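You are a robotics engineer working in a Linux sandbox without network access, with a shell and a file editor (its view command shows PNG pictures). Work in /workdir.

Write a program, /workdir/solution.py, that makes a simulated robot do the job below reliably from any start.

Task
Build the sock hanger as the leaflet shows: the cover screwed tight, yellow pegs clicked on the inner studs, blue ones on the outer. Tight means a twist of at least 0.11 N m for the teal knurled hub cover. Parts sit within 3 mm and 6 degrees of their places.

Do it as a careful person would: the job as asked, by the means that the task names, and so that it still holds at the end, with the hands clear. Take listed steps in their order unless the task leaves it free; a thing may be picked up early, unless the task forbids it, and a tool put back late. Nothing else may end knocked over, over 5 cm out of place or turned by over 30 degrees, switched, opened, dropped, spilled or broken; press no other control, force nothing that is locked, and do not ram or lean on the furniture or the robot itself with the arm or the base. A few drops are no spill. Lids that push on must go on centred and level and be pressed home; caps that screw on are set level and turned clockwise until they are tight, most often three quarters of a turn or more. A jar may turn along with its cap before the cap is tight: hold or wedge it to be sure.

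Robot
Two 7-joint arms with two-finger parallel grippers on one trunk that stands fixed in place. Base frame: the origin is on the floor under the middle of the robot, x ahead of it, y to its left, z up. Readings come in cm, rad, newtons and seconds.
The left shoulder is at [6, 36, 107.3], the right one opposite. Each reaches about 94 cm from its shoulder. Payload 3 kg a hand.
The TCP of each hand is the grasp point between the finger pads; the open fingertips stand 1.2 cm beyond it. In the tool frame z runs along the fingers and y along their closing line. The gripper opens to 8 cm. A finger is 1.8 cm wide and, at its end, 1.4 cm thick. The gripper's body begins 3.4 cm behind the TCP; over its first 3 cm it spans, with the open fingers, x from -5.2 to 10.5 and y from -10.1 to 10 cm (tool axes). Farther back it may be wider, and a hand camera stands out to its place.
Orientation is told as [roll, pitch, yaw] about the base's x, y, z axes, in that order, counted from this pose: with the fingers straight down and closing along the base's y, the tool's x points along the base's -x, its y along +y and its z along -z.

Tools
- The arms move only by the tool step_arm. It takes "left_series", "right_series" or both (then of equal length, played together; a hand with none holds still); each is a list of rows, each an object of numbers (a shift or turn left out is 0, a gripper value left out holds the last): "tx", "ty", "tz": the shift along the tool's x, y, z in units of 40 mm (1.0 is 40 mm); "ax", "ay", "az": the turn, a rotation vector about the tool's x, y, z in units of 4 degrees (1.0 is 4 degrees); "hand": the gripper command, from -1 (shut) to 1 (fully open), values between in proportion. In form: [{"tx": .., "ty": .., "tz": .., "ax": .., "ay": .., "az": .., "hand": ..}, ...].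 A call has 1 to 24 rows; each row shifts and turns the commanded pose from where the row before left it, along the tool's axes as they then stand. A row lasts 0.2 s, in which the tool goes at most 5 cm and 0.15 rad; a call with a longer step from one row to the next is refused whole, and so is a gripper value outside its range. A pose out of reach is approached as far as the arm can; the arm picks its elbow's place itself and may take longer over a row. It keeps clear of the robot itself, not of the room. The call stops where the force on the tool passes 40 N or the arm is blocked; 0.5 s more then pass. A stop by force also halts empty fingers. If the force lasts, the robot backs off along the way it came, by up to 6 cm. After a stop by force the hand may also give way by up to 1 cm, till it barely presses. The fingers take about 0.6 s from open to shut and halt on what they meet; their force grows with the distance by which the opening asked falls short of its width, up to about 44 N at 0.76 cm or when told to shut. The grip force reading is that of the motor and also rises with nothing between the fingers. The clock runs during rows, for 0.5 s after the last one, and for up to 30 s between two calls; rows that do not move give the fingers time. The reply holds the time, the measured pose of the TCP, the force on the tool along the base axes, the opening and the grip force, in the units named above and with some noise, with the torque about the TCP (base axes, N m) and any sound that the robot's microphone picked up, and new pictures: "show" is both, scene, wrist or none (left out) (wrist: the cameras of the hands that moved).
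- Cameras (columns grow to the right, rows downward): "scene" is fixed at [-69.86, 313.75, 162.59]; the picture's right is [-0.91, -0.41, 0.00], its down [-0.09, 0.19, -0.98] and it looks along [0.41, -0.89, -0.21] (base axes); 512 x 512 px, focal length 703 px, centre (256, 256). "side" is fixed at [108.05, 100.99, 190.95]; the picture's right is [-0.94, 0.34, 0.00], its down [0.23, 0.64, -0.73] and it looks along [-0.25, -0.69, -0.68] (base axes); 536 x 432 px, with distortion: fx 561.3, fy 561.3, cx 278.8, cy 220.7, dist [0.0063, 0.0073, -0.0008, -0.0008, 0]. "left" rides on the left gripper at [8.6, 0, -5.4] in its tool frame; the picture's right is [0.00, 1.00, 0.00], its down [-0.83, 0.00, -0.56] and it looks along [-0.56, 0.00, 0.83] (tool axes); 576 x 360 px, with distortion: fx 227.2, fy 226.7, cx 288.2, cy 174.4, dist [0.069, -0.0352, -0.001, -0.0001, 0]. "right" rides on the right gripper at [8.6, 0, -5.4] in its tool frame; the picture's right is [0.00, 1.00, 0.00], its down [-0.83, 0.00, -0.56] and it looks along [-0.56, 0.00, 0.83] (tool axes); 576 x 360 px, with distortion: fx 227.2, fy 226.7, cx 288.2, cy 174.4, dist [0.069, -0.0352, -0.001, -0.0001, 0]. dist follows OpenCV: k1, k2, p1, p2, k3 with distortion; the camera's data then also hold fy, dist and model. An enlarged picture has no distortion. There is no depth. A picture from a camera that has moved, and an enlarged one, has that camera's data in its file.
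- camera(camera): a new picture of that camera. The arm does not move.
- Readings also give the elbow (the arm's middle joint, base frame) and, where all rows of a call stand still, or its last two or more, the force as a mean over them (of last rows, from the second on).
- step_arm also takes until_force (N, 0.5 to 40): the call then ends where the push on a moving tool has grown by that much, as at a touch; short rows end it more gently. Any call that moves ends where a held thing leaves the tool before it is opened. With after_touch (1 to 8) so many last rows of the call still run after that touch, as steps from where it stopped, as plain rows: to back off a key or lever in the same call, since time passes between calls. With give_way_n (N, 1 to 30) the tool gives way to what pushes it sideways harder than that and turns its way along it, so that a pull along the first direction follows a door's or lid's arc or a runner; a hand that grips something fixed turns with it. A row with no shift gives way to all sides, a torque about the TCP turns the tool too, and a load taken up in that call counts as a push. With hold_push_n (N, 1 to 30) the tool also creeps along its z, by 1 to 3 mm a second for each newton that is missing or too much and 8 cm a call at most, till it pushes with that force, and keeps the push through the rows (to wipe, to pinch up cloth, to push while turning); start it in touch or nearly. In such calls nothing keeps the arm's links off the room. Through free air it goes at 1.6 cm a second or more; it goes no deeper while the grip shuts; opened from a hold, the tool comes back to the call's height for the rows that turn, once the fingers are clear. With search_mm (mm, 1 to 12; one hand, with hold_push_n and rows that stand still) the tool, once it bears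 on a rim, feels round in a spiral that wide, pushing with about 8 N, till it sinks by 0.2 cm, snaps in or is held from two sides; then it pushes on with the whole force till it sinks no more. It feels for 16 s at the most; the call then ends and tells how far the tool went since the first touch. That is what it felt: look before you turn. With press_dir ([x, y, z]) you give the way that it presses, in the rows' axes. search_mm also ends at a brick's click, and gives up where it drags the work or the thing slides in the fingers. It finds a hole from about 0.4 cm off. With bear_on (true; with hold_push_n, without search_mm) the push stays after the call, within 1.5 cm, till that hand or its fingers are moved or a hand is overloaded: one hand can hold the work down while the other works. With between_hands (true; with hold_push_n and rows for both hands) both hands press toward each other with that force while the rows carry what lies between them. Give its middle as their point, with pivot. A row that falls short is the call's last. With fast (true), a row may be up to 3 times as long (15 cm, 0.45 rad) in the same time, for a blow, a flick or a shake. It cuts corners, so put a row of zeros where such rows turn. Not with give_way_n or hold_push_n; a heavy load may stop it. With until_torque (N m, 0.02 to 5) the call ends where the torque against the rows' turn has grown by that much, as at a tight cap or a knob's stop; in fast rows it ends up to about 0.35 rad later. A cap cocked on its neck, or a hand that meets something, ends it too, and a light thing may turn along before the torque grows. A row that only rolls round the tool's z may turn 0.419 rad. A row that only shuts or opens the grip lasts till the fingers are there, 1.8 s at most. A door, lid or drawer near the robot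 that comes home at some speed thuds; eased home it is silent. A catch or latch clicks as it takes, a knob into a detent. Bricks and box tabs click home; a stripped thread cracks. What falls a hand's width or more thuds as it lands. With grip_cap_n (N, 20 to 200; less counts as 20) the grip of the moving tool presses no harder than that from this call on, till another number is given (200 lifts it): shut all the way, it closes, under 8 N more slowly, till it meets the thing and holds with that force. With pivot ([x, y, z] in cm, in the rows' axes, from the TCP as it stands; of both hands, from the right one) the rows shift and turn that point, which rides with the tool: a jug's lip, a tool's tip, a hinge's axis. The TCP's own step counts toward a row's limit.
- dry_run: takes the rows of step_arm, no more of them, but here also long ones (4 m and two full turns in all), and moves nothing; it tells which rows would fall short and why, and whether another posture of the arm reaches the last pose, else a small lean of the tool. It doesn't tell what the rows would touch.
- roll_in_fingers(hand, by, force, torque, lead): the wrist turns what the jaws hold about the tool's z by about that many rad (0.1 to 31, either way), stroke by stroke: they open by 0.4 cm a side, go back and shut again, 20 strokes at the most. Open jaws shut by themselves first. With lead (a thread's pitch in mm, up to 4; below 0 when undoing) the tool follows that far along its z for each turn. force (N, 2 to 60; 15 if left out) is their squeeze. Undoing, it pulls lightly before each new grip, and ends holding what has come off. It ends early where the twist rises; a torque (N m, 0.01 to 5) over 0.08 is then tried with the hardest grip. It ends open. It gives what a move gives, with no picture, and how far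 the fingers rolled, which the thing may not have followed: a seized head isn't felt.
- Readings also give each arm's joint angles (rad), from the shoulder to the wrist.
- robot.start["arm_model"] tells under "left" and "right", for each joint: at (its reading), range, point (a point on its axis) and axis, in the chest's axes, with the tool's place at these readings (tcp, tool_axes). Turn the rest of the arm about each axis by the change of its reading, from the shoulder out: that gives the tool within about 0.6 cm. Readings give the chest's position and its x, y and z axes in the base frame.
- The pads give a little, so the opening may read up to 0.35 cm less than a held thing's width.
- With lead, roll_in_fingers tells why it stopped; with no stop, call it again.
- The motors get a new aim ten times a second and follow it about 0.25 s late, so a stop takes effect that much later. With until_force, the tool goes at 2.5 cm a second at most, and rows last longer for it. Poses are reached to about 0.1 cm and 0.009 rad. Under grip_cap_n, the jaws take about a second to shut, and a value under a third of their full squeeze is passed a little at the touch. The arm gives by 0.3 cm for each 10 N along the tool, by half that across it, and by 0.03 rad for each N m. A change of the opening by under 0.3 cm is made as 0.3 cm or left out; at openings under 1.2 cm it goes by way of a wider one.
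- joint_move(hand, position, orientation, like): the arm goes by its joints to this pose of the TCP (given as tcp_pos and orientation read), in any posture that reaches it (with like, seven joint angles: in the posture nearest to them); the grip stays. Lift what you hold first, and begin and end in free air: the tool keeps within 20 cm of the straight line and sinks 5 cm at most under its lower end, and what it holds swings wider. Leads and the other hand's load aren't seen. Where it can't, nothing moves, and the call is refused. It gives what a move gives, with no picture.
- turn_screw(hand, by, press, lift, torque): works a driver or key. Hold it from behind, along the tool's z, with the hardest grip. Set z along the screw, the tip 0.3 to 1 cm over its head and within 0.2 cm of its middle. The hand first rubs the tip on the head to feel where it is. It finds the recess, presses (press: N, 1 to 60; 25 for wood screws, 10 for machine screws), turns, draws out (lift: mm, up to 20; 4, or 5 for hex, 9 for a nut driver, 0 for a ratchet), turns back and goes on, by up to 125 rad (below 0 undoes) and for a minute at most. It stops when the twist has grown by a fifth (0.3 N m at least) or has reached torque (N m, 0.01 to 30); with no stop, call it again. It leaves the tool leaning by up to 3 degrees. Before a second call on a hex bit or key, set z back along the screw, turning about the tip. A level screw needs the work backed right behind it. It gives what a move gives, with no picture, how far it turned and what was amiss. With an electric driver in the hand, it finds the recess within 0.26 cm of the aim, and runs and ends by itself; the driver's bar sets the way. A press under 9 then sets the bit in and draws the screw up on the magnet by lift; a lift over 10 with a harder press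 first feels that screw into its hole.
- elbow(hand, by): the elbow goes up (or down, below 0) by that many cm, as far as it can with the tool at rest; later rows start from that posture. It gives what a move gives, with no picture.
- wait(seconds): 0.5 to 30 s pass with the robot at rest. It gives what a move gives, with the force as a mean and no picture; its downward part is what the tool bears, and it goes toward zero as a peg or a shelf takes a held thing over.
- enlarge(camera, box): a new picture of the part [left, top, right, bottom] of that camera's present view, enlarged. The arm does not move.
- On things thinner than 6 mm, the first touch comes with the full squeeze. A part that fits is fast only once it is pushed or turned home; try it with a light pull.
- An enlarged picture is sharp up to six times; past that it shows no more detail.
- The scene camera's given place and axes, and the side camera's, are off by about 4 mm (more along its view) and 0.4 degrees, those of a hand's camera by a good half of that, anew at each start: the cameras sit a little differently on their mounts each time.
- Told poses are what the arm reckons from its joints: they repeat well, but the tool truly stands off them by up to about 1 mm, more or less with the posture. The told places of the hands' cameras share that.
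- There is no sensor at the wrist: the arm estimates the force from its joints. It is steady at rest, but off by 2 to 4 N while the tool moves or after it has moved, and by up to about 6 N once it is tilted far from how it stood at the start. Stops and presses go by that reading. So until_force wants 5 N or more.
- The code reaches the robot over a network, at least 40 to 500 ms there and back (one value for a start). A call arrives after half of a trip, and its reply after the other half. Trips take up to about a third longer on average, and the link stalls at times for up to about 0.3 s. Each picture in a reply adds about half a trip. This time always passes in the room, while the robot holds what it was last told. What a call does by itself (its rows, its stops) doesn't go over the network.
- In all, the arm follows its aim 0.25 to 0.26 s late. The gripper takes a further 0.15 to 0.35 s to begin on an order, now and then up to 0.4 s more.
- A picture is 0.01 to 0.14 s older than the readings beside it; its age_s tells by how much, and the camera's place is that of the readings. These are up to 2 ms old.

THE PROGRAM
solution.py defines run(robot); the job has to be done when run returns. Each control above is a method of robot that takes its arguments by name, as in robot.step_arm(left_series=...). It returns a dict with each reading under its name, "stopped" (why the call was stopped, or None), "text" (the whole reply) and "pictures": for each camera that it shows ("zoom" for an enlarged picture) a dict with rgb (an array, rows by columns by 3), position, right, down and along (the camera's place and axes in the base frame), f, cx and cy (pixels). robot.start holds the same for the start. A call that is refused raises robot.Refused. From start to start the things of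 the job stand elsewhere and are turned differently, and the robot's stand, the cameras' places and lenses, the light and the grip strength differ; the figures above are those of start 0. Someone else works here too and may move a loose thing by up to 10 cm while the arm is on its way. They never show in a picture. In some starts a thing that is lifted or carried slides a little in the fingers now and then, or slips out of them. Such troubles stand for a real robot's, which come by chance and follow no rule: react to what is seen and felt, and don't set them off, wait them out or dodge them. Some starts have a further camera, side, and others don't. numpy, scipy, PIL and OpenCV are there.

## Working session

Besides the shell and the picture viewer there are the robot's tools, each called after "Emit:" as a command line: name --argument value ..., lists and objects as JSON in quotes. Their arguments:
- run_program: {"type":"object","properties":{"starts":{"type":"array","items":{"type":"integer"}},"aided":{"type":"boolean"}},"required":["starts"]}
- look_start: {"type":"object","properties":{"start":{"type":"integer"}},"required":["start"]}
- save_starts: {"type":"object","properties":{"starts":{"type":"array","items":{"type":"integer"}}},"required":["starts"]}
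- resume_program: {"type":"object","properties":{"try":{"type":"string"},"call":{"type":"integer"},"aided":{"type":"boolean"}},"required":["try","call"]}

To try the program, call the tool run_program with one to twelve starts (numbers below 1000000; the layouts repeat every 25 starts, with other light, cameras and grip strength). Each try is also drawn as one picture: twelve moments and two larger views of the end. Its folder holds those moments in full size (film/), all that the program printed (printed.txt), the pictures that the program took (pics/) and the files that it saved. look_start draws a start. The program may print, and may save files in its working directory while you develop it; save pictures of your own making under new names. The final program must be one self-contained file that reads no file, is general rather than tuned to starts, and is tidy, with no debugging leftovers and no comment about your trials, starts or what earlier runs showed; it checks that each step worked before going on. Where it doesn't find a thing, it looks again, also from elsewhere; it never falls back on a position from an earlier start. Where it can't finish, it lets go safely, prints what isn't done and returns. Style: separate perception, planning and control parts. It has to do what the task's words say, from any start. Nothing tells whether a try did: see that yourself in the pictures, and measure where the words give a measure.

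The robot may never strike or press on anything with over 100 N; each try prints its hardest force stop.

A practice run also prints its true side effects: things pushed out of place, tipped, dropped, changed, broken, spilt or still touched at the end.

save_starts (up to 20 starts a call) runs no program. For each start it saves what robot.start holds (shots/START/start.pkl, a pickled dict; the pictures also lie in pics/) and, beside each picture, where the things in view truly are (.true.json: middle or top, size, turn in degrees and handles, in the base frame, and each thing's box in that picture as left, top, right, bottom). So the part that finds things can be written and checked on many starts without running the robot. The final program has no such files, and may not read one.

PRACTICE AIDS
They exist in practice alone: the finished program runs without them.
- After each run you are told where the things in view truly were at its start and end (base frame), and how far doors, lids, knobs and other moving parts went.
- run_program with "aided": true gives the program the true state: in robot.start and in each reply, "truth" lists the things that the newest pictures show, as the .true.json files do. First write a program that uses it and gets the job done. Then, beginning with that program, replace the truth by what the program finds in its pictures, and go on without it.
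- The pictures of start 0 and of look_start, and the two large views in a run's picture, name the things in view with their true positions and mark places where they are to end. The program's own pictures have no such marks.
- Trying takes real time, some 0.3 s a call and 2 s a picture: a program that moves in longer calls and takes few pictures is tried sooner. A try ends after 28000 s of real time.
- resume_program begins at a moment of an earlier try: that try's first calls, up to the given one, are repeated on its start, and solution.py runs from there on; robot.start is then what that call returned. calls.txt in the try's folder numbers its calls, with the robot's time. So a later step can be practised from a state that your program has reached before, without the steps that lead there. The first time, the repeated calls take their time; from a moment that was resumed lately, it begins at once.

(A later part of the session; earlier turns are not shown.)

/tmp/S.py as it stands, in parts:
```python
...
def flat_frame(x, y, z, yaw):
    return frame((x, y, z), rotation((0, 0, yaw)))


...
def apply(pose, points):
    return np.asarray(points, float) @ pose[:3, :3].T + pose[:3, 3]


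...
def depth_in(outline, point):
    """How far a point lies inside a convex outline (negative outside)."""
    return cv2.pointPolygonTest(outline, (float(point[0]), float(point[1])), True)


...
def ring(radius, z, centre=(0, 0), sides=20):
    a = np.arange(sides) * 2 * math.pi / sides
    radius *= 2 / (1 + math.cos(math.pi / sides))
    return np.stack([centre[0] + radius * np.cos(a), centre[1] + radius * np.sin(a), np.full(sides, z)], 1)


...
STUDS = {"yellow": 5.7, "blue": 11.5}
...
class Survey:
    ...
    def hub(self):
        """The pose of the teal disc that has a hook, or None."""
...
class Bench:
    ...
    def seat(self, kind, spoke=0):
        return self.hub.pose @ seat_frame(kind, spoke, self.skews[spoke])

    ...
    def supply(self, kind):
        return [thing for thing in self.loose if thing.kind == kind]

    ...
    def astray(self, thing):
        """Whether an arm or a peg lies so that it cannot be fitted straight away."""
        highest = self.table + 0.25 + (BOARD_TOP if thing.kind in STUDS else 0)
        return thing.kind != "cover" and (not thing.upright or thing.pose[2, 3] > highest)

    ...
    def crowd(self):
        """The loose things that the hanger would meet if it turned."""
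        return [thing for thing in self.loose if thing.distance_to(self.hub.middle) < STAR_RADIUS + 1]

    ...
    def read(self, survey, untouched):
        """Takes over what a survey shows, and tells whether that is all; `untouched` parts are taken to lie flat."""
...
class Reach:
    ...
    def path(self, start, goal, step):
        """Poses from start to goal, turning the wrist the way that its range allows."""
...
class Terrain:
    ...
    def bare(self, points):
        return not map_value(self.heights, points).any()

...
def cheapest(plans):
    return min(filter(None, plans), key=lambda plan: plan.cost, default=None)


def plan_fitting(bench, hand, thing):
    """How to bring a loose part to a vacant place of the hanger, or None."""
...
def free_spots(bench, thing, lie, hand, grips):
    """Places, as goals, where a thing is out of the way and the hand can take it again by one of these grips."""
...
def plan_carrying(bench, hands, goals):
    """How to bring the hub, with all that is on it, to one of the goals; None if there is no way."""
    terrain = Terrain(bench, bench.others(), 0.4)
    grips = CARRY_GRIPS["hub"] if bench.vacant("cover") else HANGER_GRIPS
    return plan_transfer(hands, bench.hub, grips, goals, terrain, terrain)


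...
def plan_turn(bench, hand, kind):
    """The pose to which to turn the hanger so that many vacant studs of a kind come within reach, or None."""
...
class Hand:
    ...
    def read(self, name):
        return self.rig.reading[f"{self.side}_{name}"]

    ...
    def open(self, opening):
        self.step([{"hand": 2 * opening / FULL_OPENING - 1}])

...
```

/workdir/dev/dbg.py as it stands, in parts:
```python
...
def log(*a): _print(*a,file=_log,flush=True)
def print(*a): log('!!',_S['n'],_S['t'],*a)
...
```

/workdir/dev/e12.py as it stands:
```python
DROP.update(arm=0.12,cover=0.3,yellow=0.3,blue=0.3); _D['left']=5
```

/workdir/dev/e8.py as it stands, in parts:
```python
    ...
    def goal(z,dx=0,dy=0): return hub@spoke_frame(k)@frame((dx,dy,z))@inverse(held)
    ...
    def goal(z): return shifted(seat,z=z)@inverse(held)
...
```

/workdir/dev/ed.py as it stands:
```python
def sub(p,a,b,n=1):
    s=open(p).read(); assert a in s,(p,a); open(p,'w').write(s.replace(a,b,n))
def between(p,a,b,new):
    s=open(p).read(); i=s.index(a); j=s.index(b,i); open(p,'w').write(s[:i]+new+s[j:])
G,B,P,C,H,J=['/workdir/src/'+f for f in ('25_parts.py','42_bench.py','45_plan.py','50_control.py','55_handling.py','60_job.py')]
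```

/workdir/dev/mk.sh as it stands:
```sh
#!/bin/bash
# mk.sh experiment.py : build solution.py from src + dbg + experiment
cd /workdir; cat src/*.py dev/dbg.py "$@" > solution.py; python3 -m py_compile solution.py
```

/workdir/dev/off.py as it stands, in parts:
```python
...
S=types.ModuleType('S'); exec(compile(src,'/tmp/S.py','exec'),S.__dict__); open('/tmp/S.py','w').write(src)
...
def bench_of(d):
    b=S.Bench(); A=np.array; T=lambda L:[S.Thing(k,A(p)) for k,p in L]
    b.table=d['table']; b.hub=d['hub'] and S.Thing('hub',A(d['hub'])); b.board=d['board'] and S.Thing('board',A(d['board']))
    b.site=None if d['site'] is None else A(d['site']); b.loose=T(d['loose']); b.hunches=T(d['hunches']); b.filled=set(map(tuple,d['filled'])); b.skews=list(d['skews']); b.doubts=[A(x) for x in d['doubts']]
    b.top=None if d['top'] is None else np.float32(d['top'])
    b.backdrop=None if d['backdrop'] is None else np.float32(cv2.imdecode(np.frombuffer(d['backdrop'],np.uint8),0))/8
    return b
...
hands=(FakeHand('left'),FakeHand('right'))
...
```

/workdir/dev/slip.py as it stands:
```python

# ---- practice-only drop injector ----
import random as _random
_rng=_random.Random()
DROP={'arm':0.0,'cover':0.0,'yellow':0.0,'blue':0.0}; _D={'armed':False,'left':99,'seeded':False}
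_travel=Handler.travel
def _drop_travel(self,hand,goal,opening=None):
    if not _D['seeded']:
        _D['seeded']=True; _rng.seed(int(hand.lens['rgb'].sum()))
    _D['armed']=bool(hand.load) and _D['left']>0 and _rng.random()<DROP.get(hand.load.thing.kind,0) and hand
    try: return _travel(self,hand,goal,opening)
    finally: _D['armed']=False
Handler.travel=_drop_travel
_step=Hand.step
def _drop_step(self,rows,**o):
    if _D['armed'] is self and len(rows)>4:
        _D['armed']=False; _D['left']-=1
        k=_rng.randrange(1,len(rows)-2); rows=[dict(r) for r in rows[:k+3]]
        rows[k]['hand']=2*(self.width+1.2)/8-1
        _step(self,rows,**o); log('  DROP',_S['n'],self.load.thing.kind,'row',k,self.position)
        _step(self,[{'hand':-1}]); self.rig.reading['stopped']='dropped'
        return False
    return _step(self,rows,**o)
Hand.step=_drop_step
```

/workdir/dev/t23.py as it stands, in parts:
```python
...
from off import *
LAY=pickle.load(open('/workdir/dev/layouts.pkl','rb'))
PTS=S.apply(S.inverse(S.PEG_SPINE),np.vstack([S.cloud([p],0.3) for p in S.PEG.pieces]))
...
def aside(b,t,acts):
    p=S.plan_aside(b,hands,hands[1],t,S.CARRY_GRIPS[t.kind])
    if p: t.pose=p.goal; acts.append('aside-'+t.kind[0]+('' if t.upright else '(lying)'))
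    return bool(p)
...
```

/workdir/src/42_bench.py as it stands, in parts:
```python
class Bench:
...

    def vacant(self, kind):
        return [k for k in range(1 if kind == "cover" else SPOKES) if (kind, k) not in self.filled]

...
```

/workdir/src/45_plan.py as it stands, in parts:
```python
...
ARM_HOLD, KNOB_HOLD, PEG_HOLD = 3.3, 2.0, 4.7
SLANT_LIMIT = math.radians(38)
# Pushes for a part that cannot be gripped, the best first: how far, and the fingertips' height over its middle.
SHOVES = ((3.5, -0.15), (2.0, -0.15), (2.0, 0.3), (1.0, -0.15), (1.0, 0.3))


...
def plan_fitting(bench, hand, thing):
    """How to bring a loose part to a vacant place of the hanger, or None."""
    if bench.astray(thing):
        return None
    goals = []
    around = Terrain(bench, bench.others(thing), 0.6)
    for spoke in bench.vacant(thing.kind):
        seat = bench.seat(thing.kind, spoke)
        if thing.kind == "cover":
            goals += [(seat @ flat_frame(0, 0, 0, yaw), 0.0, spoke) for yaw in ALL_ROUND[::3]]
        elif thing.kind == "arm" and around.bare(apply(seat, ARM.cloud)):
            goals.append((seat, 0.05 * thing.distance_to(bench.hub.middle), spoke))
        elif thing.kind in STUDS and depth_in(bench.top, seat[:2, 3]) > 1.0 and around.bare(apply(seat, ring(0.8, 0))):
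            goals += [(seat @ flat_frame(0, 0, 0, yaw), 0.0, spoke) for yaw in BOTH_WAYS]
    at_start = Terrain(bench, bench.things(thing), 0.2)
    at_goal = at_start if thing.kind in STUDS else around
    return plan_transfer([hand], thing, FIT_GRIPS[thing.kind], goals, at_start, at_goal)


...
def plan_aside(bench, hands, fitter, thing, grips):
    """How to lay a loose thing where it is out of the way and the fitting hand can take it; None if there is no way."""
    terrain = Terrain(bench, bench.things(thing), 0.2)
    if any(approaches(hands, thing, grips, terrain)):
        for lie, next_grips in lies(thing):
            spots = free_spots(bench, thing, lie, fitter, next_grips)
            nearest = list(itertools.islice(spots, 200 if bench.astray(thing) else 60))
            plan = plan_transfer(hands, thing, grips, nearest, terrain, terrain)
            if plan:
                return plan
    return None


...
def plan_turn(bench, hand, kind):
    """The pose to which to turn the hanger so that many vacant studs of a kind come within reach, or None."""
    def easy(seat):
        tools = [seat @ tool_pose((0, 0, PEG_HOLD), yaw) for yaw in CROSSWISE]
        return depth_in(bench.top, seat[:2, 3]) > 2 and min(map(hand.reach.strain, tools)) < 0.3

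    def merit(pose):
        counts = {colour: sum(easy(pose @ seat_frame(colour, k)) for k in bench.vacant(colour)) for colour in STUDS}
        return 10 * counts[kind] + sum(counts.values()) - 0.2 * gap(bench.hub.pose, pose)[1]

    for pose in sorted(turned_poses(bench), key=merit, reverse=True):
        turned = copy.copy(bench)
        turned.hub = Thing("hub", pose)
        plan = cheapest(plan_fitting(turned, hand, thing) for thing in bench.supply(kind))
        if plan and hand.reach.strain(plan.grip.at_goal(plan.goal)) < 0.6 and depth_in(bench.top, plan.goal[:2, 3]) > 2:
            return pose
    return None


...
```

```bash
cd /workdir && cat > /tmp/p.py <<'EOF'
import sys
sys.path.insert(0,'/workdir/dev')
from ed import *
sub(P,'''            spots = free_spots(bench, thing, lie, fitter, next_grips)
            nearest = list(itertools.islice(spots, 200 if bench.astray(thing) else 60))
''','''            nearest = list(itertools.islice(free_spots(bench, thing, lie, fitter, next_grips), 200))
''')
sub(P,'''SLANT_LIMIT = math.radians(38)
''','''SLANT_LIMIT = math.radians(38)
# Pegs are fitted at least this far from the table's edge, so that one that falls stays on the table.
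INSET = 9.0
''')
sub(P,'''        elif thing.kind in STUDS and depth_in(bench.top, seat[:2, 3]) > 1.0 and around.bare(apply(seat, ring(0.8, 0))):
''','''        elif thing.kind in STUDS and bench.inset(seat) > INSET and around.bare(apply(seat, ring(0.8, 0))):
''')
sub(P,'return depth_in(bench.top, seat[:2, 3]) > 2 and min(','return bench.inset(seat) > INSET + 1 and min(')
sub(P,'< 0.6 and depth_in(bench.top, plan.goal[:2, 3]) > 2:','< 0.6 and bench.inset(plan.goal) > INSET + 1:')
sub(B,'''    def vacant(self, kind):
''','''    def inset(self, pose):
        """How far a pose lies inside the table's edge."""
        return depth_in(self.top, pose[:2, 3])

    def vacant(self, kind):
''')
EOF
python3 /tmp/p.py && awk 'length>120' src/*.py; cat > dev/t29.py <<'EOF'
"""offline: number of hanger turns and set-asides in the peg phase"""
from t23 import *
def trial(a):
    k,inset=a; S.INSET=inset; b=bench_of(LAY[k]); rng=np.random.default_rng(k)
    b.hub.pose=b.site@S.flat_frame(0,0,0,rng.uniform(-0.6,0)); b.filled={('arm',i) for i in range(6)}|{('cover',0)}
    b.loose=[t for t in b.loose if t.kind in S.STUDS]; h=hands[1]; acts=[]; xs=[]
    for _ in range(40):
        col=list(filter(b.vacant,S.STUDS))
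        if not col: break
        p=S.cheapest(S.plan_fitting(b,h,t) for t in b.supply(col[0]))
        if p: b.loose.remove(p.thing); b.filled.add((col[0],p.spoke)); acts.append(col[0][0]); xs.append(p.goal[0,3]); continue
        pose=S.plan_turn(b,h,col[0]); p=pose is not None and S.plan_carrying(b,hands,[(pose,0.0,None)])
        if p: b.hub.pose=p.goal; acts.append('T'); continue
        if not any(aside(b,t,acts) for t in b.crowd() or b.supply(col[0])): acts.append('STUCK'); break
    return k,''.join(a if len(a)==1 else '['+a+']' for a in acts),round(min(xs),1)
if __name__=='__main__':
    import multiprocessing as mp
    cv2.setNumThreads(1)
    with mp.Pool(2) as pool:
        for inset in map(float,sys.argv[1:]):
            R=pool.map(trial,[(k,inset) for k in range(25)])
            print(inset,'turns',np.mean([r[1].count('T') for r in R]),'asides',np.mean([r[1].count('aside') for r in R]),'stuck',sum('STUCK' in r[1] for r in R)); print(R[:25:2])
EOF
cd dev && python3 t29.py 1 7 9 11 && python3 t28.py 200 400
```

```text
1.0 turns 2.0 asides 0.0 stuck 0
[(0, 'yyyyyybbbTbbTb', np.float64(57.7)), (2, 'yyyyyybbbTbbTb', np.float64(56.2)), (4, 'yyyyyybbbbbTb', np.float64(53.0)), (6, 'yyyyyybbbTbbTb', np.float64(57.1)), (8, 'yyyyTyybbbbTbb', np.float64(54.5)), (10, 'yyyyyTybbbbTbb', np.float64(54.4)), (12, 'yyyyTyybbbbTbb', np.float64(53.9)), (14, 'yyyyyybbbbbTb', np.float64(52.7)), (16, 'yyyyyybbbTbbTb', np.float64(57.3)), (18, 'yyyyyybbbTbbTb', np.float64(55.9)), (20, 'yyyyyTybbbTbbTb', np.float64(58.2)), (22, 'yyyyTyybbbTbbTb', np.float64(57.2)), (24, 'yyyyTyybbbbTbb', np.float64(54.4))]
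7.0 turns 3.16 asides 0.0 stuck 0
[(0, 'yyyyyTybbTbbTbb', np.float64(61.4)), (2, 'yyyyyTybbbTbbTb', np.float64(60.5)), (4, 'yyyyyTybbTbbTbb', np.float64(60.7)), (6, 'yyyyyTybbTbbTbb', np.float64(60.3)), (8, 'yyyyTyybbbTbbTb', np.float64(60.2)), (10, 'yyyyyTybbbTbbTb', np.float64(60.1)), (12, 'yyyTyyTybbbTbbTb', np.float64(59.4)), (14, 'yyyyyTybbTbbTbb', np.float64(60.3)), (16, 'yyyyyTybbTbbTbb', np.float64(61.1)), (18, 'yyyyTyybTbbTbTbb', np.float64(60.2)), (20, 'yyyyTyybbTbbTbb', np.float64(59.9)), (22, 'yyyTyyTybbbTbbTb', np.float64(59.2)), (24, 'yyyyTyybbbTbbTb', np.float64(60.2))]
9.0 turns 4.12 asides 0.0 stuck 0
[(0, 'yyyyyTybbTbbbTb', np.float64(61.9)), (2, 'yyyyyTybbTbbbTb', np.float64(61.7)), (4, 'yyyyTyybbbTbbTb', np.float64(62.3)), (6, 'yyyyyTybbbTbbTb', np.float64(62.3)), (8, 'yyyTyyTybbTbbTbTb', np.float64(63.0)), (10, 'yyyyyTybbTbbbTb', np.float64(60.9)), (12, 'yyyTyyTybbTbTbTbTb', np.float64(62.3)), (14, 'yyyyyTybbbTbbTb', np.float64(61.1)), (16, 'yyyyyTybbbTbbTb', np.float64(62.2)), (18, 'yyyTyyTybbTbTbTbTb', np.float64(60.8)), (20, 'yyyyTyybbTbbTbTb', np.float64(61.0)), (22, 'yyyTyyTybTbTbTbTbTb', np.float64(62.3)), (24, 'yyyTyyTybbbTbTbTb', np.float64(61.5))]
11.0 turns 5.28 asides 0.0 stuck 0
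[(0, 'yyyyTyybTbbTbbTb', np.float64(63.4)), (2, 'yyyyTyybbbTbbTb', np.float64(63.6)), (4, 'yyyyTyybbTbTbbTb', np.float64(64.1)), (6, 'yyyTyyTybbTbTbbTb', np.float64(64.3)), (8, 'yyyTyyTybTbTbTbTbTb', np.float64(64.1)), (10, 'yyyTyyybTbTbTbTbTb', np.float64(64.3)), (12, 'yTyyTyyTybbTbTbTbTb', np.float64(64.2)), (14, 'yyyyTyybbbTbbTb', np.float64(63.8)), (16, 'yyyTyyTybbTbTbbTb', np.float64(64.4)), (18, 'yyyTyTyybbTbbTbTb', np.float64(63.3)), (20, 'yyTyyTyybTbTbTbTbTb', np.float64(63.9)), (22, 'yyTyTyyTybTbTbTbTbTb', np.float64(62.9)), (24, 'yyyTyyTybTbTbTbTbTb', np.float64(64.1))]
230 False 14 11 y[ 87.3 -28.7  77.8] [] 0.2
ok 199 of 200 acts 0.41 max time 0.9
```

```bash
cd /workdir && cat > /tmp/q.py <<'EOF'
import glob,re,numpy as np
D=[]
num=lambda s:np.array([float(x) for x in s.split()])
for f in sorted(glob.glob('runs/02[4-7]*/log.txt')+glob.glob('runs/03*/log.txt')):
    L=open(f).read().split('\n')
    for i,l in enumerate(L):
        m=re.match(r'  DROP \d+ (yellow|blue) row \d+ \[(.*?)\]',l)
        if not m: continue
        p=num(m.group(2)); res=None
        for l2 in L[i+1:i+250]:
            s=re.match(r'  SCAN \d+ s=(\S+) .*-> (\w)\[(.*?)\]',l2)
            if s and s.group(2)==m.group(1)[0] and float(s.group(1))>0.55: res=num(s.group(3))[:2]; break
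            if l2.startswith('  DROP'): break
        if res is not None: D.append((p[2],*(res-p[:2]),np.linalg.norm(res-p[:2]),p[0],p[1]))
D=np.array(D); np.set_printoptions(precision=1,suppress=True,linewidth=200)
print(len(D)); print(D[np.argsort(-D[:,3])][:25]); print(np.percentile(D[:,3],[25,50,75,90,95]))
EOF
python3 /tmp/q.py
```

```text
88
[[ 86.7 -11.2  23.6  26.1  77.8 -37.5]
 [ 86.8   7.3  20.8  22.   71.5 -36.2]
 [ 86.8   1.4 -11.9  12.   73.1  -8.5]
 [ 87.6  11.5  -0.3  11.5  61.   11. ]
 [ 87.3   9.7   5.6  11.2  78.2 -26.2]
 [ 86.8   0.6 -10.7  10.7  80.3 -20.3]
 [ 82.1   3.6  -9.7  10.4  64.3  -1.2]
 [ 87.5   0.8 -10.   10.   68.7  18.4]
 [ 87.7   6.2  -7.2   9.5  71.3   6.3]
 [ 81.9   8.   -4.8   9.4  69.7  -6.6]
 [ 82.4  -0.9  -8.8   8.9  66.9 -22.7]
 [ 87.2   4.3  -7.7   8.8  58.5   2. ]
 [ 87.4   0.   -8.6   8.6  79.5  -9.2]
 [ 83.8   0.8  -7.6   7.7  61.  -14.2]
 [ 86.8   3.2  -7.    7.7  74.5 -15.1]
 [ 87.    3.6  -6.6   7.5  54.3   6.6]
 [ 86.8   1.9  -6.8   7.1  72.2 -23.4]
 [ 86.7   3.8  -5.9   7.   74.8 -24.1]
 [ 86.9   2.5  -6.6   7.   61.2   3. ]
 [ 84.    4.7  -5.2   7.   65.9 -15.4]
 [ 82.2   6.5  -2.3   6.9  66.6 -11.1]
 [ 81.9  -2.4  -6.5   6.9  67.4 -26.7]
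 [ 81.6   6.4  -2.5   6.9  77.5 -14.8]
 [ 86.7   5.8   3.6   6.8  68.2 -19.7]
 [ 86.7  -2.3  -6.4   6.8  76.  -12.5]]
[ 3.2  5.5  6.9  9.4 11. ]
```

```bash
cd /workdir && sed -i 's/^INSET = 9.0/INSET = 7.0/' src/45_plan.py && dev/mk.sh dev/slip.py dev/e12.py
```

```text
(no output)
```

Emit:
run_program --starts '[717,718,719,720,722,723,731,740,724,728,733,737]' --aided true

```text
start 717: the program ran to its end; ended at 1294 s after 702 calls; force stops 0; side effects: none; picture: runs/031_start717/film.png
truly, at the start (base frame, cm): teal hanger hub middle [75.6, -1.5, 75.3], turned -79.0 degrees; white hanger arm middle [57.8, 31.4, 75.1], turned -88.0 degrees; white hanger arm middle [64.2, 29.0, 75.1], turned -79.0 degrees; white hanger arm middle [70.0, 26.9, 75.1], turned -77.0 degrees; white hanger arm middle [77.1, 29.9, 75.1], turned -95.0 degrees; white hanger arm middle [89.3, 25.1, 75.1], turned -85.0 degrees; white hanger arm middle [81.7, 27.4, 75.1], turned -92.0 degrees; teal knurled hub cover middle [57.7, -24.4, 75.0], turned -90.0 degrees; yellow hanger peg middle [74.3, -13.6, 78.0], turned -100.0 degrees; yellow hanger peg middle [77.2, -29.3, 78.0], turned -100.0 degrees; yellow hanger peg middle [72.7, -23.4, 78.0], turned -100.0 degrees; yellow hanger peg middle [78.9, -19.4, 78.0], turned -100.0 degrees; yellow hanger peg middle [84.3, -20.3, 78.0], turned -100.0 degrees; yellow hanger peg middle [83.5, -25.3, 78.0], turned -100.0 degrees; blue hanger peg middle [73.5, -18.5, 78.0], turned -100.0 degrees; blue hanger peg middle [71.8, -28.4, 78.0], turned -100.0 degrees
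truly, at the end (base frame, cm): teal hanger hub middle [66.9, 10.9, 75.3], turned 29.0 degrees; white hanger arm middle [68.9, -2.1, 75.1], turned -92.0 degrees; white hanger arm middle [76.7, 2.2, 75.1], turned -31.0 degrees; white hanger arm middle [77.0, 11.1, 75.1], turned 28.0 degrees; white hanger arm middle [69.4, 15.8, 75.1], turned 88.0 degrees; white hanger arm middle [61.2, 2.6, 75.1], turned -152.0 degrees; white hanger arm middle [61.4, 11.6, 75.1], turned 149.0 degrees; teal knurled hub cover middle [69.1, 6.9, 76.4], turned 167.0 degrees; yellow hanger peg middle [76.8, 11.0, 78.6], turned 28.0 degrees; yellow hanger peg middle [68.9, -1.9, 78.6], turned 89.0 degrees; yellow hanger peg middle [69.4, 15.6, 78.6], turned 88.0 degrees; yellow hanger peg middle [76.6, 2.3, 78.6], turned -31.0 degrees; yellow hanger peg middle [61.4, 2.7, 78.6], turned 27.0 degrees; yellow hanger peg middle [61.6, 11.5, 78.6], turned 149.0 degrees; blue hanger peg middle [56.2, 0.0, 78.6], turned -152.0 degrees; blue hanger peg middle [56.6, 14.5, 78.6], turned 148.0 degrees

start 718: the program ran to its end; ended at 1253 s after 738 calls; force stops 0; side effects: none; picture: runs/031_start718/film.png
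truly, at the start (base frame, cm): teal hanger hub middle [81.4, -0.3, 75.3], turned -89.0 degrees; white hanger arm middle [55.0, 22.5, 75.1], turned -87.0 degrees; white hanger arm middle [60.9, 29.3, 75.1], turned -95.0 degrees; white hanger arm middle [71.8, 17.9, 75.1], turned -94.0 degrees; white hanger arm middle [72.7, 33.5, 75.1], turned -86.0 degrees; white hanger arm middle [80.4, 26.8, 75.1], turned -96.0 degrees; white hanger arm middle [87.0, 33.7, 75.1], turned -74.0 degrees; teal knurled hub cover middle [60.9, -16.6, 75.0], turned -83.0 degrees; yellow hanger peg middle [74.1, -11.4, 78.0], turned -104.0 degrees; yellow hanger peg middle [75.9, -27.3, 78.0], turned -104.0 degrees; yellow hanger peg middle [71.7, -21.1, 78.0], turned -104.0 degrees; yellow hanger peg middle [78.3, -17.5, 78.0], turned -104.0 degrees; yellow hanger peg middle [83.6, -18.8, 78.0], turned -104.0 degrees; yellow hanger peg middle [82.4, -23.7, 78.0], turned -104.0 degrees; blue hanger peg middle [72.9, -16.2, 78.0], turned -104.0 degrees; blue hanger peg middle [70.6, -26.0, 78.0], turned -104.0 degrees
truly, at the end (base frame, cm): teal hanger hub middle [60.4, 9.3, 75.3], turned 85.0 degrees; white hanger arm middle [73.1, 12.7, 75.1], turned 25.0 degrees; white hanger arm middle [57.7, 14.1, 75.1], turned 144.0 degrees; white hanger arm middle [65.8, 17.8, 75.1], turned 85.0 degrees; white hanger arm middle [72.3, 3.7, 75.1], turned -35.0 degrees; white hanger arm middle [56.8, 5.1, 75.1], turned -156.0 degrees; white hanger arm middle [64.2, 0.0, 75.1], turned -95.0 degrees; teal knurled hub cover middle [65.0, 8.9, 76.4], turned 169.0 degrees; yellow hanger peg middle [65.7, 17.6, 78.6], turned 85.0 degrees; yellow hanger peg middle [72.2, 3.8, 78.6], turned 145.0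 degrees; yellow hanger peg middle [57.8, 14.0, 78.6], turned 144.0 degrees; yellow hanger peg middle [64.2, 0.2, 78.6], turned 85.0 degrees; yellow hanger peg middle [56.9, 5.2, 78.6], turned -155.0 degrees; yellow hanger peg middle [73.0, 12.6, 78.6], turned -154.0 degrees; blue hanger peg middle [53.2, 17.4, 78.6], turned 144.0 degrees; blue hanger peg middle [76.9, 0.5, 78.6], turned -35.0 degrees

start 719: the program ran to its end; ended at 1238 s after 700 calls; force stops 0; side effects: none; picture: runs/031_start719/film.png
truly, at the start (base frame, cm): teal hanger hub middle [77.4, -6.5, 75.3], turned -67.0 degrees; white hanger arm middle [59.1, 17.9, 75.1], turned -71.0 degrees; white hanger arm middle [64.8, 27.0, 75.1], turned -85.0 degrees; white hanger arm middle [69.6, 22.3, 75.1], turned -91.0 degrees; white hanger arm middle [75.7, 25.3, 75.1], turned -78.0 degrees; white hanger arm middle [81.4, 28.8, 75.1], turned -86.0 degrees; white hanger arm middle [86.5, 26.7, 75.1], turned -91.0 degrees; teal knurled hub cover middle [64.5, -33.2, 75.0], turned -76.0 degrees; yellow hanger peg middle [73.7, -25.4, 78.0], turned -90.0 degrees; yellow hanger peg middle [79.2, -40.5, 78.0], turned -90.0 degrees; yellow hanger peg middle [73.7, -35.4, 78.0], turned -90.0 degrees; yellow hanger peg middle [79.2, -30.5, 78.0], turned -90.0 degrees; yellow hanger peg middle [84.7, -30.5, 78.0], turned -90.0 degrees; yellow hanger peg middle [84.7, -35.5, 78.0], turned -90.0 degrees; blue hanger peg middle [73.7, -30.4, 78.0], turned -90.0 degrees; blue hanger peg middle [73.7, -40.4, 78.0], turned -90.0 degrees
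truly, at the end (base frame, cm): teal hanger hub middle [64.6, 5.7, 75.3], turned 34.0 degrees; white hanger arm middle [75.2, -2.1, 75.1], turned -26.0 degrees; white hanger arm middle [74.6, 6.9, 75.1], turned 34.0 degrees; white hanger arm middle [67.8, -7.1, 75.1], turned -86.0 degrees; white hanger arm middle [66.6, 11.0, 75.1], turned 93.0 degrees; white hanger arm middle [59.7, -3.1, 75.1], turned -146.0 degrees; white hanger arm middle [59.1, 5.8, 75.1], turned 154.0 degrees; teal knurled hub cover middle [67.2, 1.9, 76.4], turned 167.0 degrees; yellow hanger peg middle [75.0, -2.0, 78.6], turned -26.0 degrees; yellow hanger peg middle [67.9, -6.9, 78.6], turned 93.0 degrees; yellow hanger peg middle [74.5, 6.8, 78.6], turned 34.0 degrees; yellow hanger peg middle [59.9, -3.0, 78.6], turned 34.0 degrees; yellow hanger peg middle [66.6, 10.8, 78.6], turned 94.0 degrees; yellow hanger peg middle [59.2, 5.7, 78.6], turned -25.0 degrees; blue hanger peg middle [54.0, 8.3, 78.6], turned -25.0 degrees; blue hanger peg middle [80.2, -4.6, 78.6], turned -25.0 degrees

start 720: the program ran to its end; ended at 1566 s after 896 calls; force stops 0; side effects: none; picture: runs/031_start720/film.png
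truly, at the start (base frame, cm): teal hanger hub middle [74.2, 6.4, 75.3], turned -94.0 degrees; white hanger arm middle [59.6, 16.2, 75.1], turned -85.0 degrees; white hanger arm middle [63.3, 33.4, 75.1], turned -92.0 degrees; white hanger arm middle [69.0, 25.9, 75.1], turned -113.0 degrees; white hanger arm middle [76.6, 22.8, 75.1], turned -93.0 degrees; white hanger arm middle [82.4, 29.3, 75.1], turned -90.0 degrees; white hanger arm middle [91.1, 26.9, 75.1], turned -64.0 degrees; teal knurled hub cover middle [59.6, -28.4, 75.0], turned -105.0 degrees; yellow hanger peg middle [73.7, -13.2, 78.0], turned -99.0 degrees; yellow hanger peg middle [76.9, -28.9, 78.0], turned -99.0 degrees; yellow hanger peg middle [72.2, -23.1, 78.0], turned -99.0 degrees; yellow hanger peg middle [78.4, -19.0, 78.0], turned -99.0 degrees; yellow hanger peg middle [83.8, -19.8, 78.0], turned -99.0 degrees; yellow hanger peg middle [83.1, -24.8, 78.0], turned -99.0 degrees; blue hanger peg middle [72.9, -18.1, 78.0], turned -99.0 degrees; blue hanger peg middle [71.4, -28.0, 78.0], turned -99.0 degrees
truly, at the end (base frame, cm): teal hanger hub middle [69.5, 10.9, 75.3], turned -31.0 degrees; white hanger arm middle [74.9, 2.4, 75.1], turned -31.0 degrees; white hanger arm middle [67.3, 16.0, 75.1], turned 90.0 degrees; white hanger arm middle [67.0, -1.9, 75.1], turned -91.0 degrees; white hanger arm middle [75.0, 11.3, 75.1], turned 28.0 degrees; white hanger arm middle [59.3, 2.6, 75.1], turned -151.0 degrees; white hanger arm middle [59.5, 11.7, 75.1], turned 149.0 degrees; teal knurled hub cover middle [67.1, 7.0, 76.4], turned 86.0 degrees; yellow hanger peg middle [74.7, 2.5, 78.6], turned -30.0 degrees; yellow hanger peg middle [59.4, 2.7, 78.6], turned 29.0 degrees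; yellow hanger peg middle [74.9, 11.2, 78.6], turned 28.0 degrees; yellow hanger peg middle [67.3, 15.8, 78.6], turned -90.0 degrees; yellow hanger peg middle [59.7, 11.6, 78.6], turned -32.0 degrees; yellow hanger peg middle [67.0, -1.7, 78.6], turned 90.0 degrees; blue hanger peg middle [80.0, 13.9, 78.6], turned 28.0 degrees; blue hanger peg middle [67.4, 21.6, 78.6], turned 89.0 degrees

start 722: the program ran to its end; ended at 1462 s after 790 calls; force stops 0; side effects: none; picture: runs/031_start722/film.png
truly, at the start (base frame, cm): teal hanger hub middle [75.9, 6.6, 75.3], turned -79.0 degrees; white hanger arm middle [58.5, 29.7, 75.1], turned -98.0 degrees; white hanger arm middle [65.7, 32.1, 75.1], turned -93.0 degrees; white hanger arm middle [71.4, 27.7, 75.1], turned -89.0 degrees; white hanger arm middle [76.9, 23.9, 75.1], turned -91.0 degrees; white hanger arm middle [81.6, 31.8, 75.1], turned -97.0 degrees; white hanger arm middle [87.0, 29.7, 75.1], turned -96.0 degrees; teal knurled hub cover middle [60.1, -22.8, 75.0], turned -124.0 degrees; yellow hanger peg middle [72.4, -11.3, 78.0], turned -89.0 degrees; yellow hanger peg middle [78.2, -26.2, 78.0], turned -89.0 degrees; yellow hanger peg middle [72.6, -21.3, 78.0], turned -89.0 degrees; yellow hanger peg middle [78.0, -16.2, 78.0], turned -89.0 degrees; yellow hanger peg middle [83.5, -16.1, 78.0], turned -89.0 degrees; yellow hanger peg middle [83.6, -21.1, 78.0], turned -89.0 degrees; blue hanger peg middle [72.5, -16.3, 78.0], turned -89.0 degrees; blue hanger peg middle [72.7, -26.3, 78.0], turned -89.0 degrees
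truly, at the end (base frame, cm): teal hanger hub middle [62.6, 9.3, 75.3], turned 88.0 degrees; white hanger arm middle [59.2, 4.9, 75.1], turned -151.0 degrees; white hanger arm middle [59.6, 13.9, 75.1], turned 148.0 degrees; white hanger arm middle [75.1, 13.3, 75.1], turned 28.0 degrees; white hanger arm middle [67.5, 18.1, 75.1], turned 88.0 degrees; white hanger arm middle [74.8, 4.3, 75.1], turned -33.0 degrees; white hanger arm middle [66.9, 0.2, 75.1], turned -92.0 degrees; teal knurled hub cover middle [67.2, 9.1, 76.4], turned 105.0 degrees; yellow hanger peg middle [67.5, 17.9, 78.6], turned 88.0 degrees; yellow hanger peg middle [74.6, 4.4, 78.6], turned 147.0 degrees; yellow hanger peg middle [59.8, 13.8, 78.6], turned 147.0 degrees; yellow hanger peg middle [66.9, 0.4, 78.6], turned 88.0 degrees; yellow hanger peg middle [59.4, 5.0, 78.6], turned -152.0 degrees; yellow hanger peg middle [74.9, 13.2, 78.6], turned 27.0 degrees; blue hanger peg middle [54.3, 2.2, 78.6], turned -151.0 degrees; blue hanger peg middle [80.1, 15.9, 78.6], turned 28.0 degrees

start 723: the program ran to its end; ended at 1756 s after 907 calls; force stops 0; side effects: none; picture: runs/031_start723/film.png
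truly, at the start (base frame, cm): teal hanger hub middle [82.8, 0.5, 75.3], turned -87.0 degrees; white hanger arm middle [56.6, 27.4, 75.1], turned -84.0 degrees; white hanger arm middle [63.1, 25.0, 75.1], turned -80.0 degrees; white hanger arm middle [69.1, 23.8, 75.1], turned -104.0 degrees; white hanger arm middle [76.4, 31.1, 75.1], turned -101.0 degrees; white hanger arm middle [89.0, 22.1, 75.1], turned -95.0 degrees; white hanger arm middle [83.3, 25.2, 75.1], turned -96.0 degrees; teal knurled hub cover middle [62.7, -24.3, 75.0], turned -64.0 degrees; yellow hanger peg middle [72.6, -12.3, 78.0], turned -84.0 degrees; yellow hanger peg middle [79.7, -26.6, 78.0], turned -84.0 degrees; yellow hanger peg middle [73.7, -22.2, 78.0], turned -84.0 degrees; yellow hanger peg middle [78.6, -16.6, 78.0], turned -84.0 degrees; yellow hanger peg middle [84.1, -16.0, 78.0], turned -84.0 degrees; yellow hanger peg middle [84.6, -21.0, 78.0], turned -84.0 degrees; blue hanger peg middle [73.1, -17.2, 78.0], turned -84.0 degrees; blue hanger peg middle [74.2, -27.2, 78.0], turned -84.0 degrees
truly, at the end (base frame, cm): teal hanger hub middle [70.7, 4.2, 75.3], turned -145.0 degrees; white hanger arm middle [68.8, -1.0, 75.1], turned -86.0 degrees; white hanger arm middle [60.0, 11.9, 75.1], turned 154.0 degrees; white hanger arm middle [60.7, 2.9, 75.1], turned -145.0 degrees; white hanger arm middle [76.3, 4.1, 75.1], turned -26.0 degrees; white hanger arm middle [75.5, 13.1, 75.1], turned 35.0 degrees; white hanger arm middle [67.4, 17.0, 75.1], turned 95.0 degrees; teal knurled hub cover middle [68.1, 8.0, 76.4], turned -2.0 degrees; yellow hanger peg middle [60.9, 3.0, 78.6], turned -145.0 degrees; yellow hanger peg middle [67.4, 16.8, 78.6], turned -86.0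 degrees; yellow hanger peg middle [68.8, -0.8, 78.6], turned -86.0 degrees; yellow hanger peg middle [60.2, 11.9, 78.6], turned 155.0 degrees; yellow hanger peg middle [75.3, 13.0, 78.6], turned -146.0 degrees; yellow hanger peg middle [76.1, 4.2, 78.6], turned -25.0 degrees; blue hanger peg middle [54.9, 14.4, 78.6], turned -26.0 degrees; blue hanger peg middle [81.3, 1.7, 78.6], turned -25.0 degrees

start 731: the program ran to its end; ended at 1449 s after 827 calls; force stops 0; side effects: none; picture: runs/031_start731/film.png
truly, at the start (base frame, cm): teal hanger hub middle [76.1, -2.8, 75.3], turned -120.0 degrees; white hanger arm middle [57.3, 22.4, 75.1], turned -83.0 degrees; white hanger arm middle [63.6, 28.8, 75.1], turned -106.0 degrees; white hanger arm middle [69.7, 30.1, 75.1], turned -84.0 degrees; white hanger arm middle [75.5, 27.9, 75.1], turned -78.0 degrees; white hanger arm middle [80.8, 30.3, 75.1], turned -92.0 degrees; white hanger arm middle [85.5, 30.5, 75.1], turned -90.0 degrees; teal knurled hub cover middle [59.8, -23.1, 75.0], turned -58.0 degrees; yellow hanger peg middle [71.6, -26.2, 78.0], turned -82.0 degrees; yellow hanger peg middle [79.2, -40.3, 78.0], turned -82.0 degrees; yellow hanger peg middle [73.1, -36.1, 78.0], turned -82.0 degrees; yellow hanger peg middle [77.8, -30.4, 78.0], turned -82.0 degrees; yellow hanger peg middle [83.2, -29.6, 78.0], turned -82.0 degrees; yellow hanger peg middle [84.0, -34.5, 78.0], turned -82.0 degrees; blue hanger peg middle [72.4, -31.1, 78.0], turned -82.0 degrees; blue hanger peg middle [73.8, -41.0, 78.0], turned -82.0 degrees
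truly, at the end (base frame, cm): teal hanger hub middle [65.8, 0.0, 75.3], turned 152.0 degrees; white hanger arm middle [60.4, -0.7, 75.1], turned -148.0 degrees; white hanger arm middle [60.0, 8.3, 75.1], turned 152.0 degrees; white hanger arm middle [76.0, 0.0, 75.1], turned -27.0 degrees; white hanger arm middle [68.3, -4.9, 75.1], turned -87.0 degrees; white hanger arm middle [67.7, 13.1, 75.1], turned 91.0 degrees; white hanger arm middle [75.6, 8.9, 75.1], turned 32.0 degrees; teal knurled hub cover middle [68.0, 4.1, 76.4], turned 26.0 degrees; yellow hanger peg middle [60.2, 8.2, 78.6], turned -28.0 degrees; yellow hanger peg middle [60.6, -0.6, 78.6], turned -146.0 degrees; yellow hanger peg middle [67.7, 12.9, 78.6], turned -88.0 degrees; yellow hanger peg middle [68.3, -4.7, 78.6], turned -88.0 degrees; yellow hanger peg middle [75.4, 8.8, 78.6], turned -147.0 degrees; yellow hanger peg middle [75.8, 0.1, 78.6], turned -27.0 degrees; blue hanger peg middle [68.6, -10.5, 78.6], turned -87.0 degrees; blue hanger peg middle [80.9, -2.6, 78.6], turned -28.0 degrees

start 740: the program ran to its end; ended at 1451 s after 812 calls; force stops 0; side effects: none; picture: runs/031_start740/film.png
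truly, at the start (base frame, cm): teal hanger hub middle [77.3, 4.7, 75.3], turned -125.0 degrees; white hanger arm middle [56.1, 26.4, 75.1], turned -79.0 degrees; white hanger arm middle [64.0, 22.6, 75.1], turned -92.0 degrees; white hanger arm middle [71.0, 32.4, 75.1], turned -99.0 degrees; white hanger arm middle [76.7, 30.6, 75.1], turned -86.0 degrees; white hanger arm middle [90.9, 19.6, 75.1], turned -89.0 degrees; white hanger arm middle [83.6, 27.6, 75.1], turned -115.0 degrees; teal knurled hub cover middle [65.5, -13.8, 75.0], turned -113.0 degrees; yellow hanger peg middle [74.1, -24.2, 78.0], turned -102.0 degrees; yellow hanger peg middle [76.3, -40.0, 78.0], turned -102.0 degrees; yellow hanger peg middle [72.0, -33.9, 78.0], turned -102.0 degrees; yellow hanger peg middle [78.4, -30.2, 78.0], turned -102.0 degrees; yellow hanger peg middle [83.8, -31.4, 78.0], turned -102.0 degrees; yellow hanger peg middle [82.7, -36.3, 78.0], turned -102.0 degrees; blue hanger peg middle [73.0, -29.1, 78.0], turned -102.0 degrees; blue hanger peg middle [70.9, -38.8, 78.0], turned -102.0 degrees
truly, at the end (base frame, cm): teal hanger hub middle [64.3, 7.0, 75.3], turned 90.0 degrees; white hanger arm middle [76.7, 11.4, 75.1], turned 30.0 degrees; white hanger arm middle [69.0, 15.9, 75.1], turned 89.0 degrees; white hanger arm middle [61.1, 2.4, 75.1], turned -150.0 degrees; white hanger arm middle [61.1, 11.5, 75.1], turned 150.0 degrees; white hanger arm middle [69.0, -2.1, 75.1], turned -89.0 degrees; white hanger arm middle [76.7, 2.5, 75.1], turned -30.0 degrees; teal knurled hub cover middle [68.9, 7.0, 76.4], turned -155.0 degrees; yellow hanger peg middle [76.6, 11.3, 78.6], turned 29.0 degrees; yellow hanger peg middle [76.6, 2.5, 78.6], turned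 152.0 degrees; yellow hanger peg middle [61.3, 2.5, 78.6], turned 31.0 degrees; yellow hanger peg middle [68.9, 15.7, 78.6], turned 87.0 degrees; yellow hanger peg middle [69.0, -1.9, 78.6], turned -89.0 degrees; yellow hanger peg middle [61.3, 11.4, 78.6], turned 150.0 degrees; blue hanger peg middle [56.3, -0.4, 78.6], turned 31.0 degrees; blue hanger peg middle [56.3, 14.3, 78.6], turned 151.0 degrees

start 724: the program ran to its end; ended at 2242 s after 1061 calls; force stops 0; side effects: none; picture: runs/031_start724/film.png
truly, at the start (base frame, cm): teal hanger hub middle [76.2, 5.3, 75.3], turned -120.0 degrees; white hanger arm middle [56.7, 22.5, 75.1], turned -95.0 degrees; white hanger arm middle [63.7, 30.0, 75.1], turned -87.0 degrees; white hanger arm middle [69.8, 25.0, 75.1], turned -103.0 degrees; white hanger arm middle [75.2, 30.4, 75.1], turned -88.0 degrees; white hanger arm middle [89.3, 30.6, 75.1], turned -95.0 degrees; white hanger arm middle [82.1, 35.0, 75.1], turned -92.0 degrees; teal knurled hub cover middle [63.5, -15.1, 75.0], turned -89.0 degrees; yellow hanger peg middle [72.4, -19.5, 78.0], turned -69.0 degrees; yellow hanger peg middle [83.0, -31.5, 78.0], turned -69.0 degrees; yellow hanger peg middle [76.1, -28.8, 78.0], turned -69.0 degrees; yellow hanger peg middle [79.4, -22.2, 78.0], turned -69.0 degrees; yellow hanger peg middle [84.5, -20.2, 78.0], turned -69.0 degrees; yellow hanger peg middle [86.3, -24.8, 78.0], turned -69.0 degrees; blue hanger peg middle [74.2, -24.2, 78.0], turned -69.0 degrees; blue hanger peg middle [77.9, -33.5, 78.0], turned -69.0 degrees
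truly, at the end (base frame, cm): teal hanger hub middle [73.5, 6.2, 75.3], turned -88.0 degrees; white hanger arm middle [61.4, 1.1, 75.1], turned -147.0 degrees; white hanger arm middle [77.0, 1.8, 75.1], turned -27.0 degrees; white hanger arm middle [69.4, -3.0, 75.1], turned -87.0 degrees; white hanger arm middle [76.5, 10.9, 75.1], turned 33.0 degrees; white hanger arm middle [68.6, 15.0, 75.1], turned 92.0 degrees; white hanger arm middle [60.9, 10.2, 75.1], turned 152.0 degrees; teal knurled hub cover middle [68.9, 6.0, 76.4], turned 25.0 degrees; yellow hanger peg middle [61.6, 1.2, 78.6], turned 34.0 degrees; yellow hanger peg middle [76.8, 1.9, 78.6], turned -27.0 degrees; yellow hanger peg middle [69.3, -2.8, 78.6], turned -87.0 degrees; yellow hanger peg middle [61.1, 10.1, 78.6], turned 153.0 degrees; yellow hanger peg middle [68.6, 14.8, 78.6], turned -88.0 degrees; yellow hanger peg middle [76.3, 10.8, 78.6], turned 32.0 degrees; blue hanger peg middle [81.9, -0.7, 78.6], turned -27.0 degrees; blue hanger peg middle [68.3, 20.6, 78.6], turned -88.0 degrees

start 728: the program ran to its end; ended at 1415 s after 835 calls; force stops 0; side effects: none; picture: runs/031_start728/film.png
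truly, at the start (base frame, cm): teal hanger hub middle [68.4, -0.1, 75.3], turned -88.0 degrees; white hanger arm middle [59.3, 22.8, 75.1], turned -68.0 degrees; white hanger arm middle [66.8, 26.3, 75.1], turned -95.0 degrees; white hanger arm middle [71.6, 29.3, 75.1], turned -93.0 degrees; white hanger arm middle [75.0, 31.0, 75.1], turned -90.0 degrees; white hanger arm middle [93.0, 25.2, 75.1], turned -68.0 degrees; white hanger arm middle [85.6, 26.6, 75.1], turned -75.0 degrees; teal knurled hub cover middle [59.8, -22.3, 75.0], turned -105.0 degrees; yellow hanger peg middle [77.0, -13.4, 78.0], turned -110.0 degrees; yellow hanger peg middle [76.9, -29.3, 78.0], turned -110.0 degrees; yellow hanger peg middle [73.5, -22.7, 78.0], turned -110.0 degrees; yellow hanger peg middle [80.4, -20.0, 78.0], turned -110.0 degrees; yellow hanger peg middle [85.6, -21.9, 78.0], turned -110.0 degrees; yellow hanger peg middle [83.8, -26.6, 78.0], turned -110.0 degrees; blue hanger peg middle [75.2, -18.1, 78.0], turned -110.0 degrees; blue hanger peg middle [71.8, -27.4, 78.0], turned -110.0 degrees
truly, at the end (base frame, cm): teal hanger hub middle [71.5, 3.2, 75.3], turned -146.0 degrees; white hanger arm middle [61.5, 2.0, 75.1], turned -146.0 degrees; white hanger arm middle [60.8, 11.0, 75.1], turned 153.0 degrees; white hanger arm middle [69.6, -2.0, 75.1], turned -85.0 degrees; white hanger arm middle [77.0, 3.1, 75.1], turned -25.0 degrees; white hanger arm middle [76.4, 12.1, 75.1], turned 34.0 degrees; white hanger arm middle [68.4, 16.0, 75.1], turned 94.0 degrees; teal knurled hub cover middle [68.9, 7.0, 76.4], turned -32.0 degrees; yellow hanger peg middle [61.7, 2.1, 78.6], turned -145.0 degrees; yellow hanger peg middle [68.4, 15.8, 78.6], turned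 -88.0 degrees; yellow hanger peg middle [69.6, -1.8, 78.6], turned -85.0 degrees; yellow hanger peg middle [61.0, 10.9, 78.6], turned 153.0 degrees; yellow hanger peg middle [76.2, 12.0, 78.6], turned -146.0 degrees; yellow hanger peg middle [76.8, 3.2, 78.6], turned -26.0 degrees; blue hanger peg middle [70.1, -7.6, 78.6], turned -87.0 degrees; blue hanger peg middle [55.8, 13.5, 78.6], turned -27.0 degrees

start 733: the program ran to its end; ended at 1547 s after 710 calls; force stops 0; side effects: none; picture: runs/031_start733/film.png
truly, at the start (base frame, cm): teal hanger hub middle [72.7, 5.6, 75.3], turned -113.0 degrees; white hanger arm middle [57.2, 22.8, 75.1], turned -104.0 degrees; white hanger arm middle [63.0, 29.8, 75.1], turned -81.0 degrees; white hanger arm middle [69.8, 26.0, 75.1], turned -90.0 degrees; white hanger arm middle [74.4, 23.8, 75.1], turned -87.0 degrees; white hanger arm middle [79.5, 32.7, 75.1], turned -91.0 degrees; white hanger arm middle [84.7, 32.3, 75.1], turned -110.0 degrees; teal knurled hub cover middle [65.0, -15.0, 75.0], turned -70.0 degrees; yellow hanger peg middle [76.2, -23.7, 78.0], turned -90.0 degrees; yellow hanger peg middle [81.8, -38.7, 78.0], turned -90.0 degrees; yellow hanger peg middle [76.3, -33.7, 78.0], turned -90.0 degrees; yellow hanger peg middle [81.8, -28.7, 78.0], turned -90.0 degrees; yellow hanger peg middle [87.3, -28.7, 78.0], turned -90.0 degrees; yellow hanger peg middle [87.3, -33.7, 78.0], turned -90.0 degrees; blue hanger peg middle [76.3, -28.7, 78.0], turned -90.0 degrees; blue hanger peg middle [76.3, -38.7, 78.0], turned -90.0 degrees
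truly, at the end (base frame, cm): teal hanger hub middle [66.7, 2.1, 75.3], turned 149.0 degrees; white hanger arm middle [61.2, 1.7, 75.1], turned -151.0 degrees; white hanger arm middle [69.0, -2.9, 75.1], turned -91.0 degrees; white hanger arm middle [69.2, 15.0, 75.1], turned 89.0 degrees; white hanger arm middle [61.3, 10.7, 75.1], turned 149.0 degrees; white hanger arm middle [76.9, 10.5, 75.1], turned 30.0 degrees; white hanger arm middle [76.8, 1.5, 75.1], turned -30.0 degrees; teal knurled hub cover middle [69.1, 6.0, 76.4], turned -105.0 degrees; yellow hanger peg middle [76.7, 10.4, 78.6], turned -151.0 degrees; yellow hanger peg middle [61.4, 1.8, 78.6], turned -150.0 degrees; yellow hanger peg middle [69.1, 14.8, 78.6], turned -90.0 degrees; yellow hanger peg middle [61.5, 10.6, 78.6], turned 149.0 degrees; yellow hanger peg middle [69.0, -2.7, 78.6], turned -91.0 degrees; yellow hanger peg middle [76.6, 1.6, 78.6], turned -30.0 degrees; blue hanger peg middle [68.9, -8.5, 78.6], turned -91.0 degrees; blue hanger peg middle [69.2, 20.7, 78.6], turned 89.0 degrees

start 737: the program ran to its end; ended at 1133 s after 626 calls; force stops 0; side effects: none; picture: runs/031_start737/film.png
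truly, at the start (base frame, cm): teal hanger hub middle [73.0, 4.2, 75.3], turned -79.0 degrees; white hanger arm middle [57.3, 30.8, 75.1], turned -83.0 degrees; white hanger arm middle [64.3, 22.1, 75.1], turned -104.0 degrees; white hanger arm middle [71.1, 29.8, 75.1], turned -86.0 degrees; white hanger arm middle [77.0, 29.5, 75.1], turned -86.0 degrees; white hanger arm middle [80.8, 22.2, 75.1], turned -87.0 degrees; white hanger arm middle [87.7, 31.5, 75.1], turned -68.0 degrees; teal knurled hub cover middle [62.5, -22.7, 75.0], turned -86.0 degrees; yellow hanger peg middle [71.7, -10.1, 78.0], turned -86.0 degrees; yellow hanger peg middle [78.2, -24.7, 78.0], turned -86.0 degrees; yellow hanger peg middle [72.3, -20.1, 78.0], turned -86.0 degrees; yellow hanger peg middle [77.5, -14.7, 78.0], turned -86.0 degrees; yellow hanger peg middle [83.0, -14.3, 78.0], turned -86.0 degrees; yellow hanger peg middle [83.3, -19.3, 78.0], turned -86.0 degrees; blue hanger peg middle [72.0, -15.1, 78.0], turned -86.0 degrees; blue hanger peg middle [72.7, -25.0, 78.0], turned -86.0 degrees
truly, at the end (base frame, cm): teal hanger hub middle [62.5, 9.8, 75.3], turned 92.0 degrees; white hanger arm middle [74.9, 5.7, 75.1], turned -28.0 degrees; white hanger arm middle [66.7, 18.9, 75.1], turned 92.0 degrees; white hanger arm middle [74.6, 14.8, 75.1], turned 33.0 degrees; white hanger arm middle [59.1, 14.3, 75.1], turned 151.0 degrees; white hanger arm middle [59.5, 5.2, 75.1], turned -147.0 degrees; white hanger arm middle [67.3, 1.0, 75.1], turned -88.0 degrees; teal knurled hub cover middle [67.1, 10.0, 76.4], turned -152.0 degrees; yellow hanger peg middle [66.7, 18.7, 78.6], turned 91.0 degrees; yellow hanger peg middle [59.3, 14.2, 78.6], turned 150.0 degrees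; yellow hanger peg middle [74.8, 5.8, 78.6], turned 152.0 degrees; yellow hanger peg middle [67.3, 1.2, 78.6], turned -88.0 degrees; yellow hanger peg middle [74.5, 14.7, 78.6], turned -147.0 degrees; yellow hanger peg middle [59.6, 5.3, 78.6], turned -147.0 degrees; blue hanger peg middle [79.4, 17.8, 78.6], turned 32.0 degrees; blue hanger peg middle [54.8, 2.1, 78.6], turned -147.0 degrees
```

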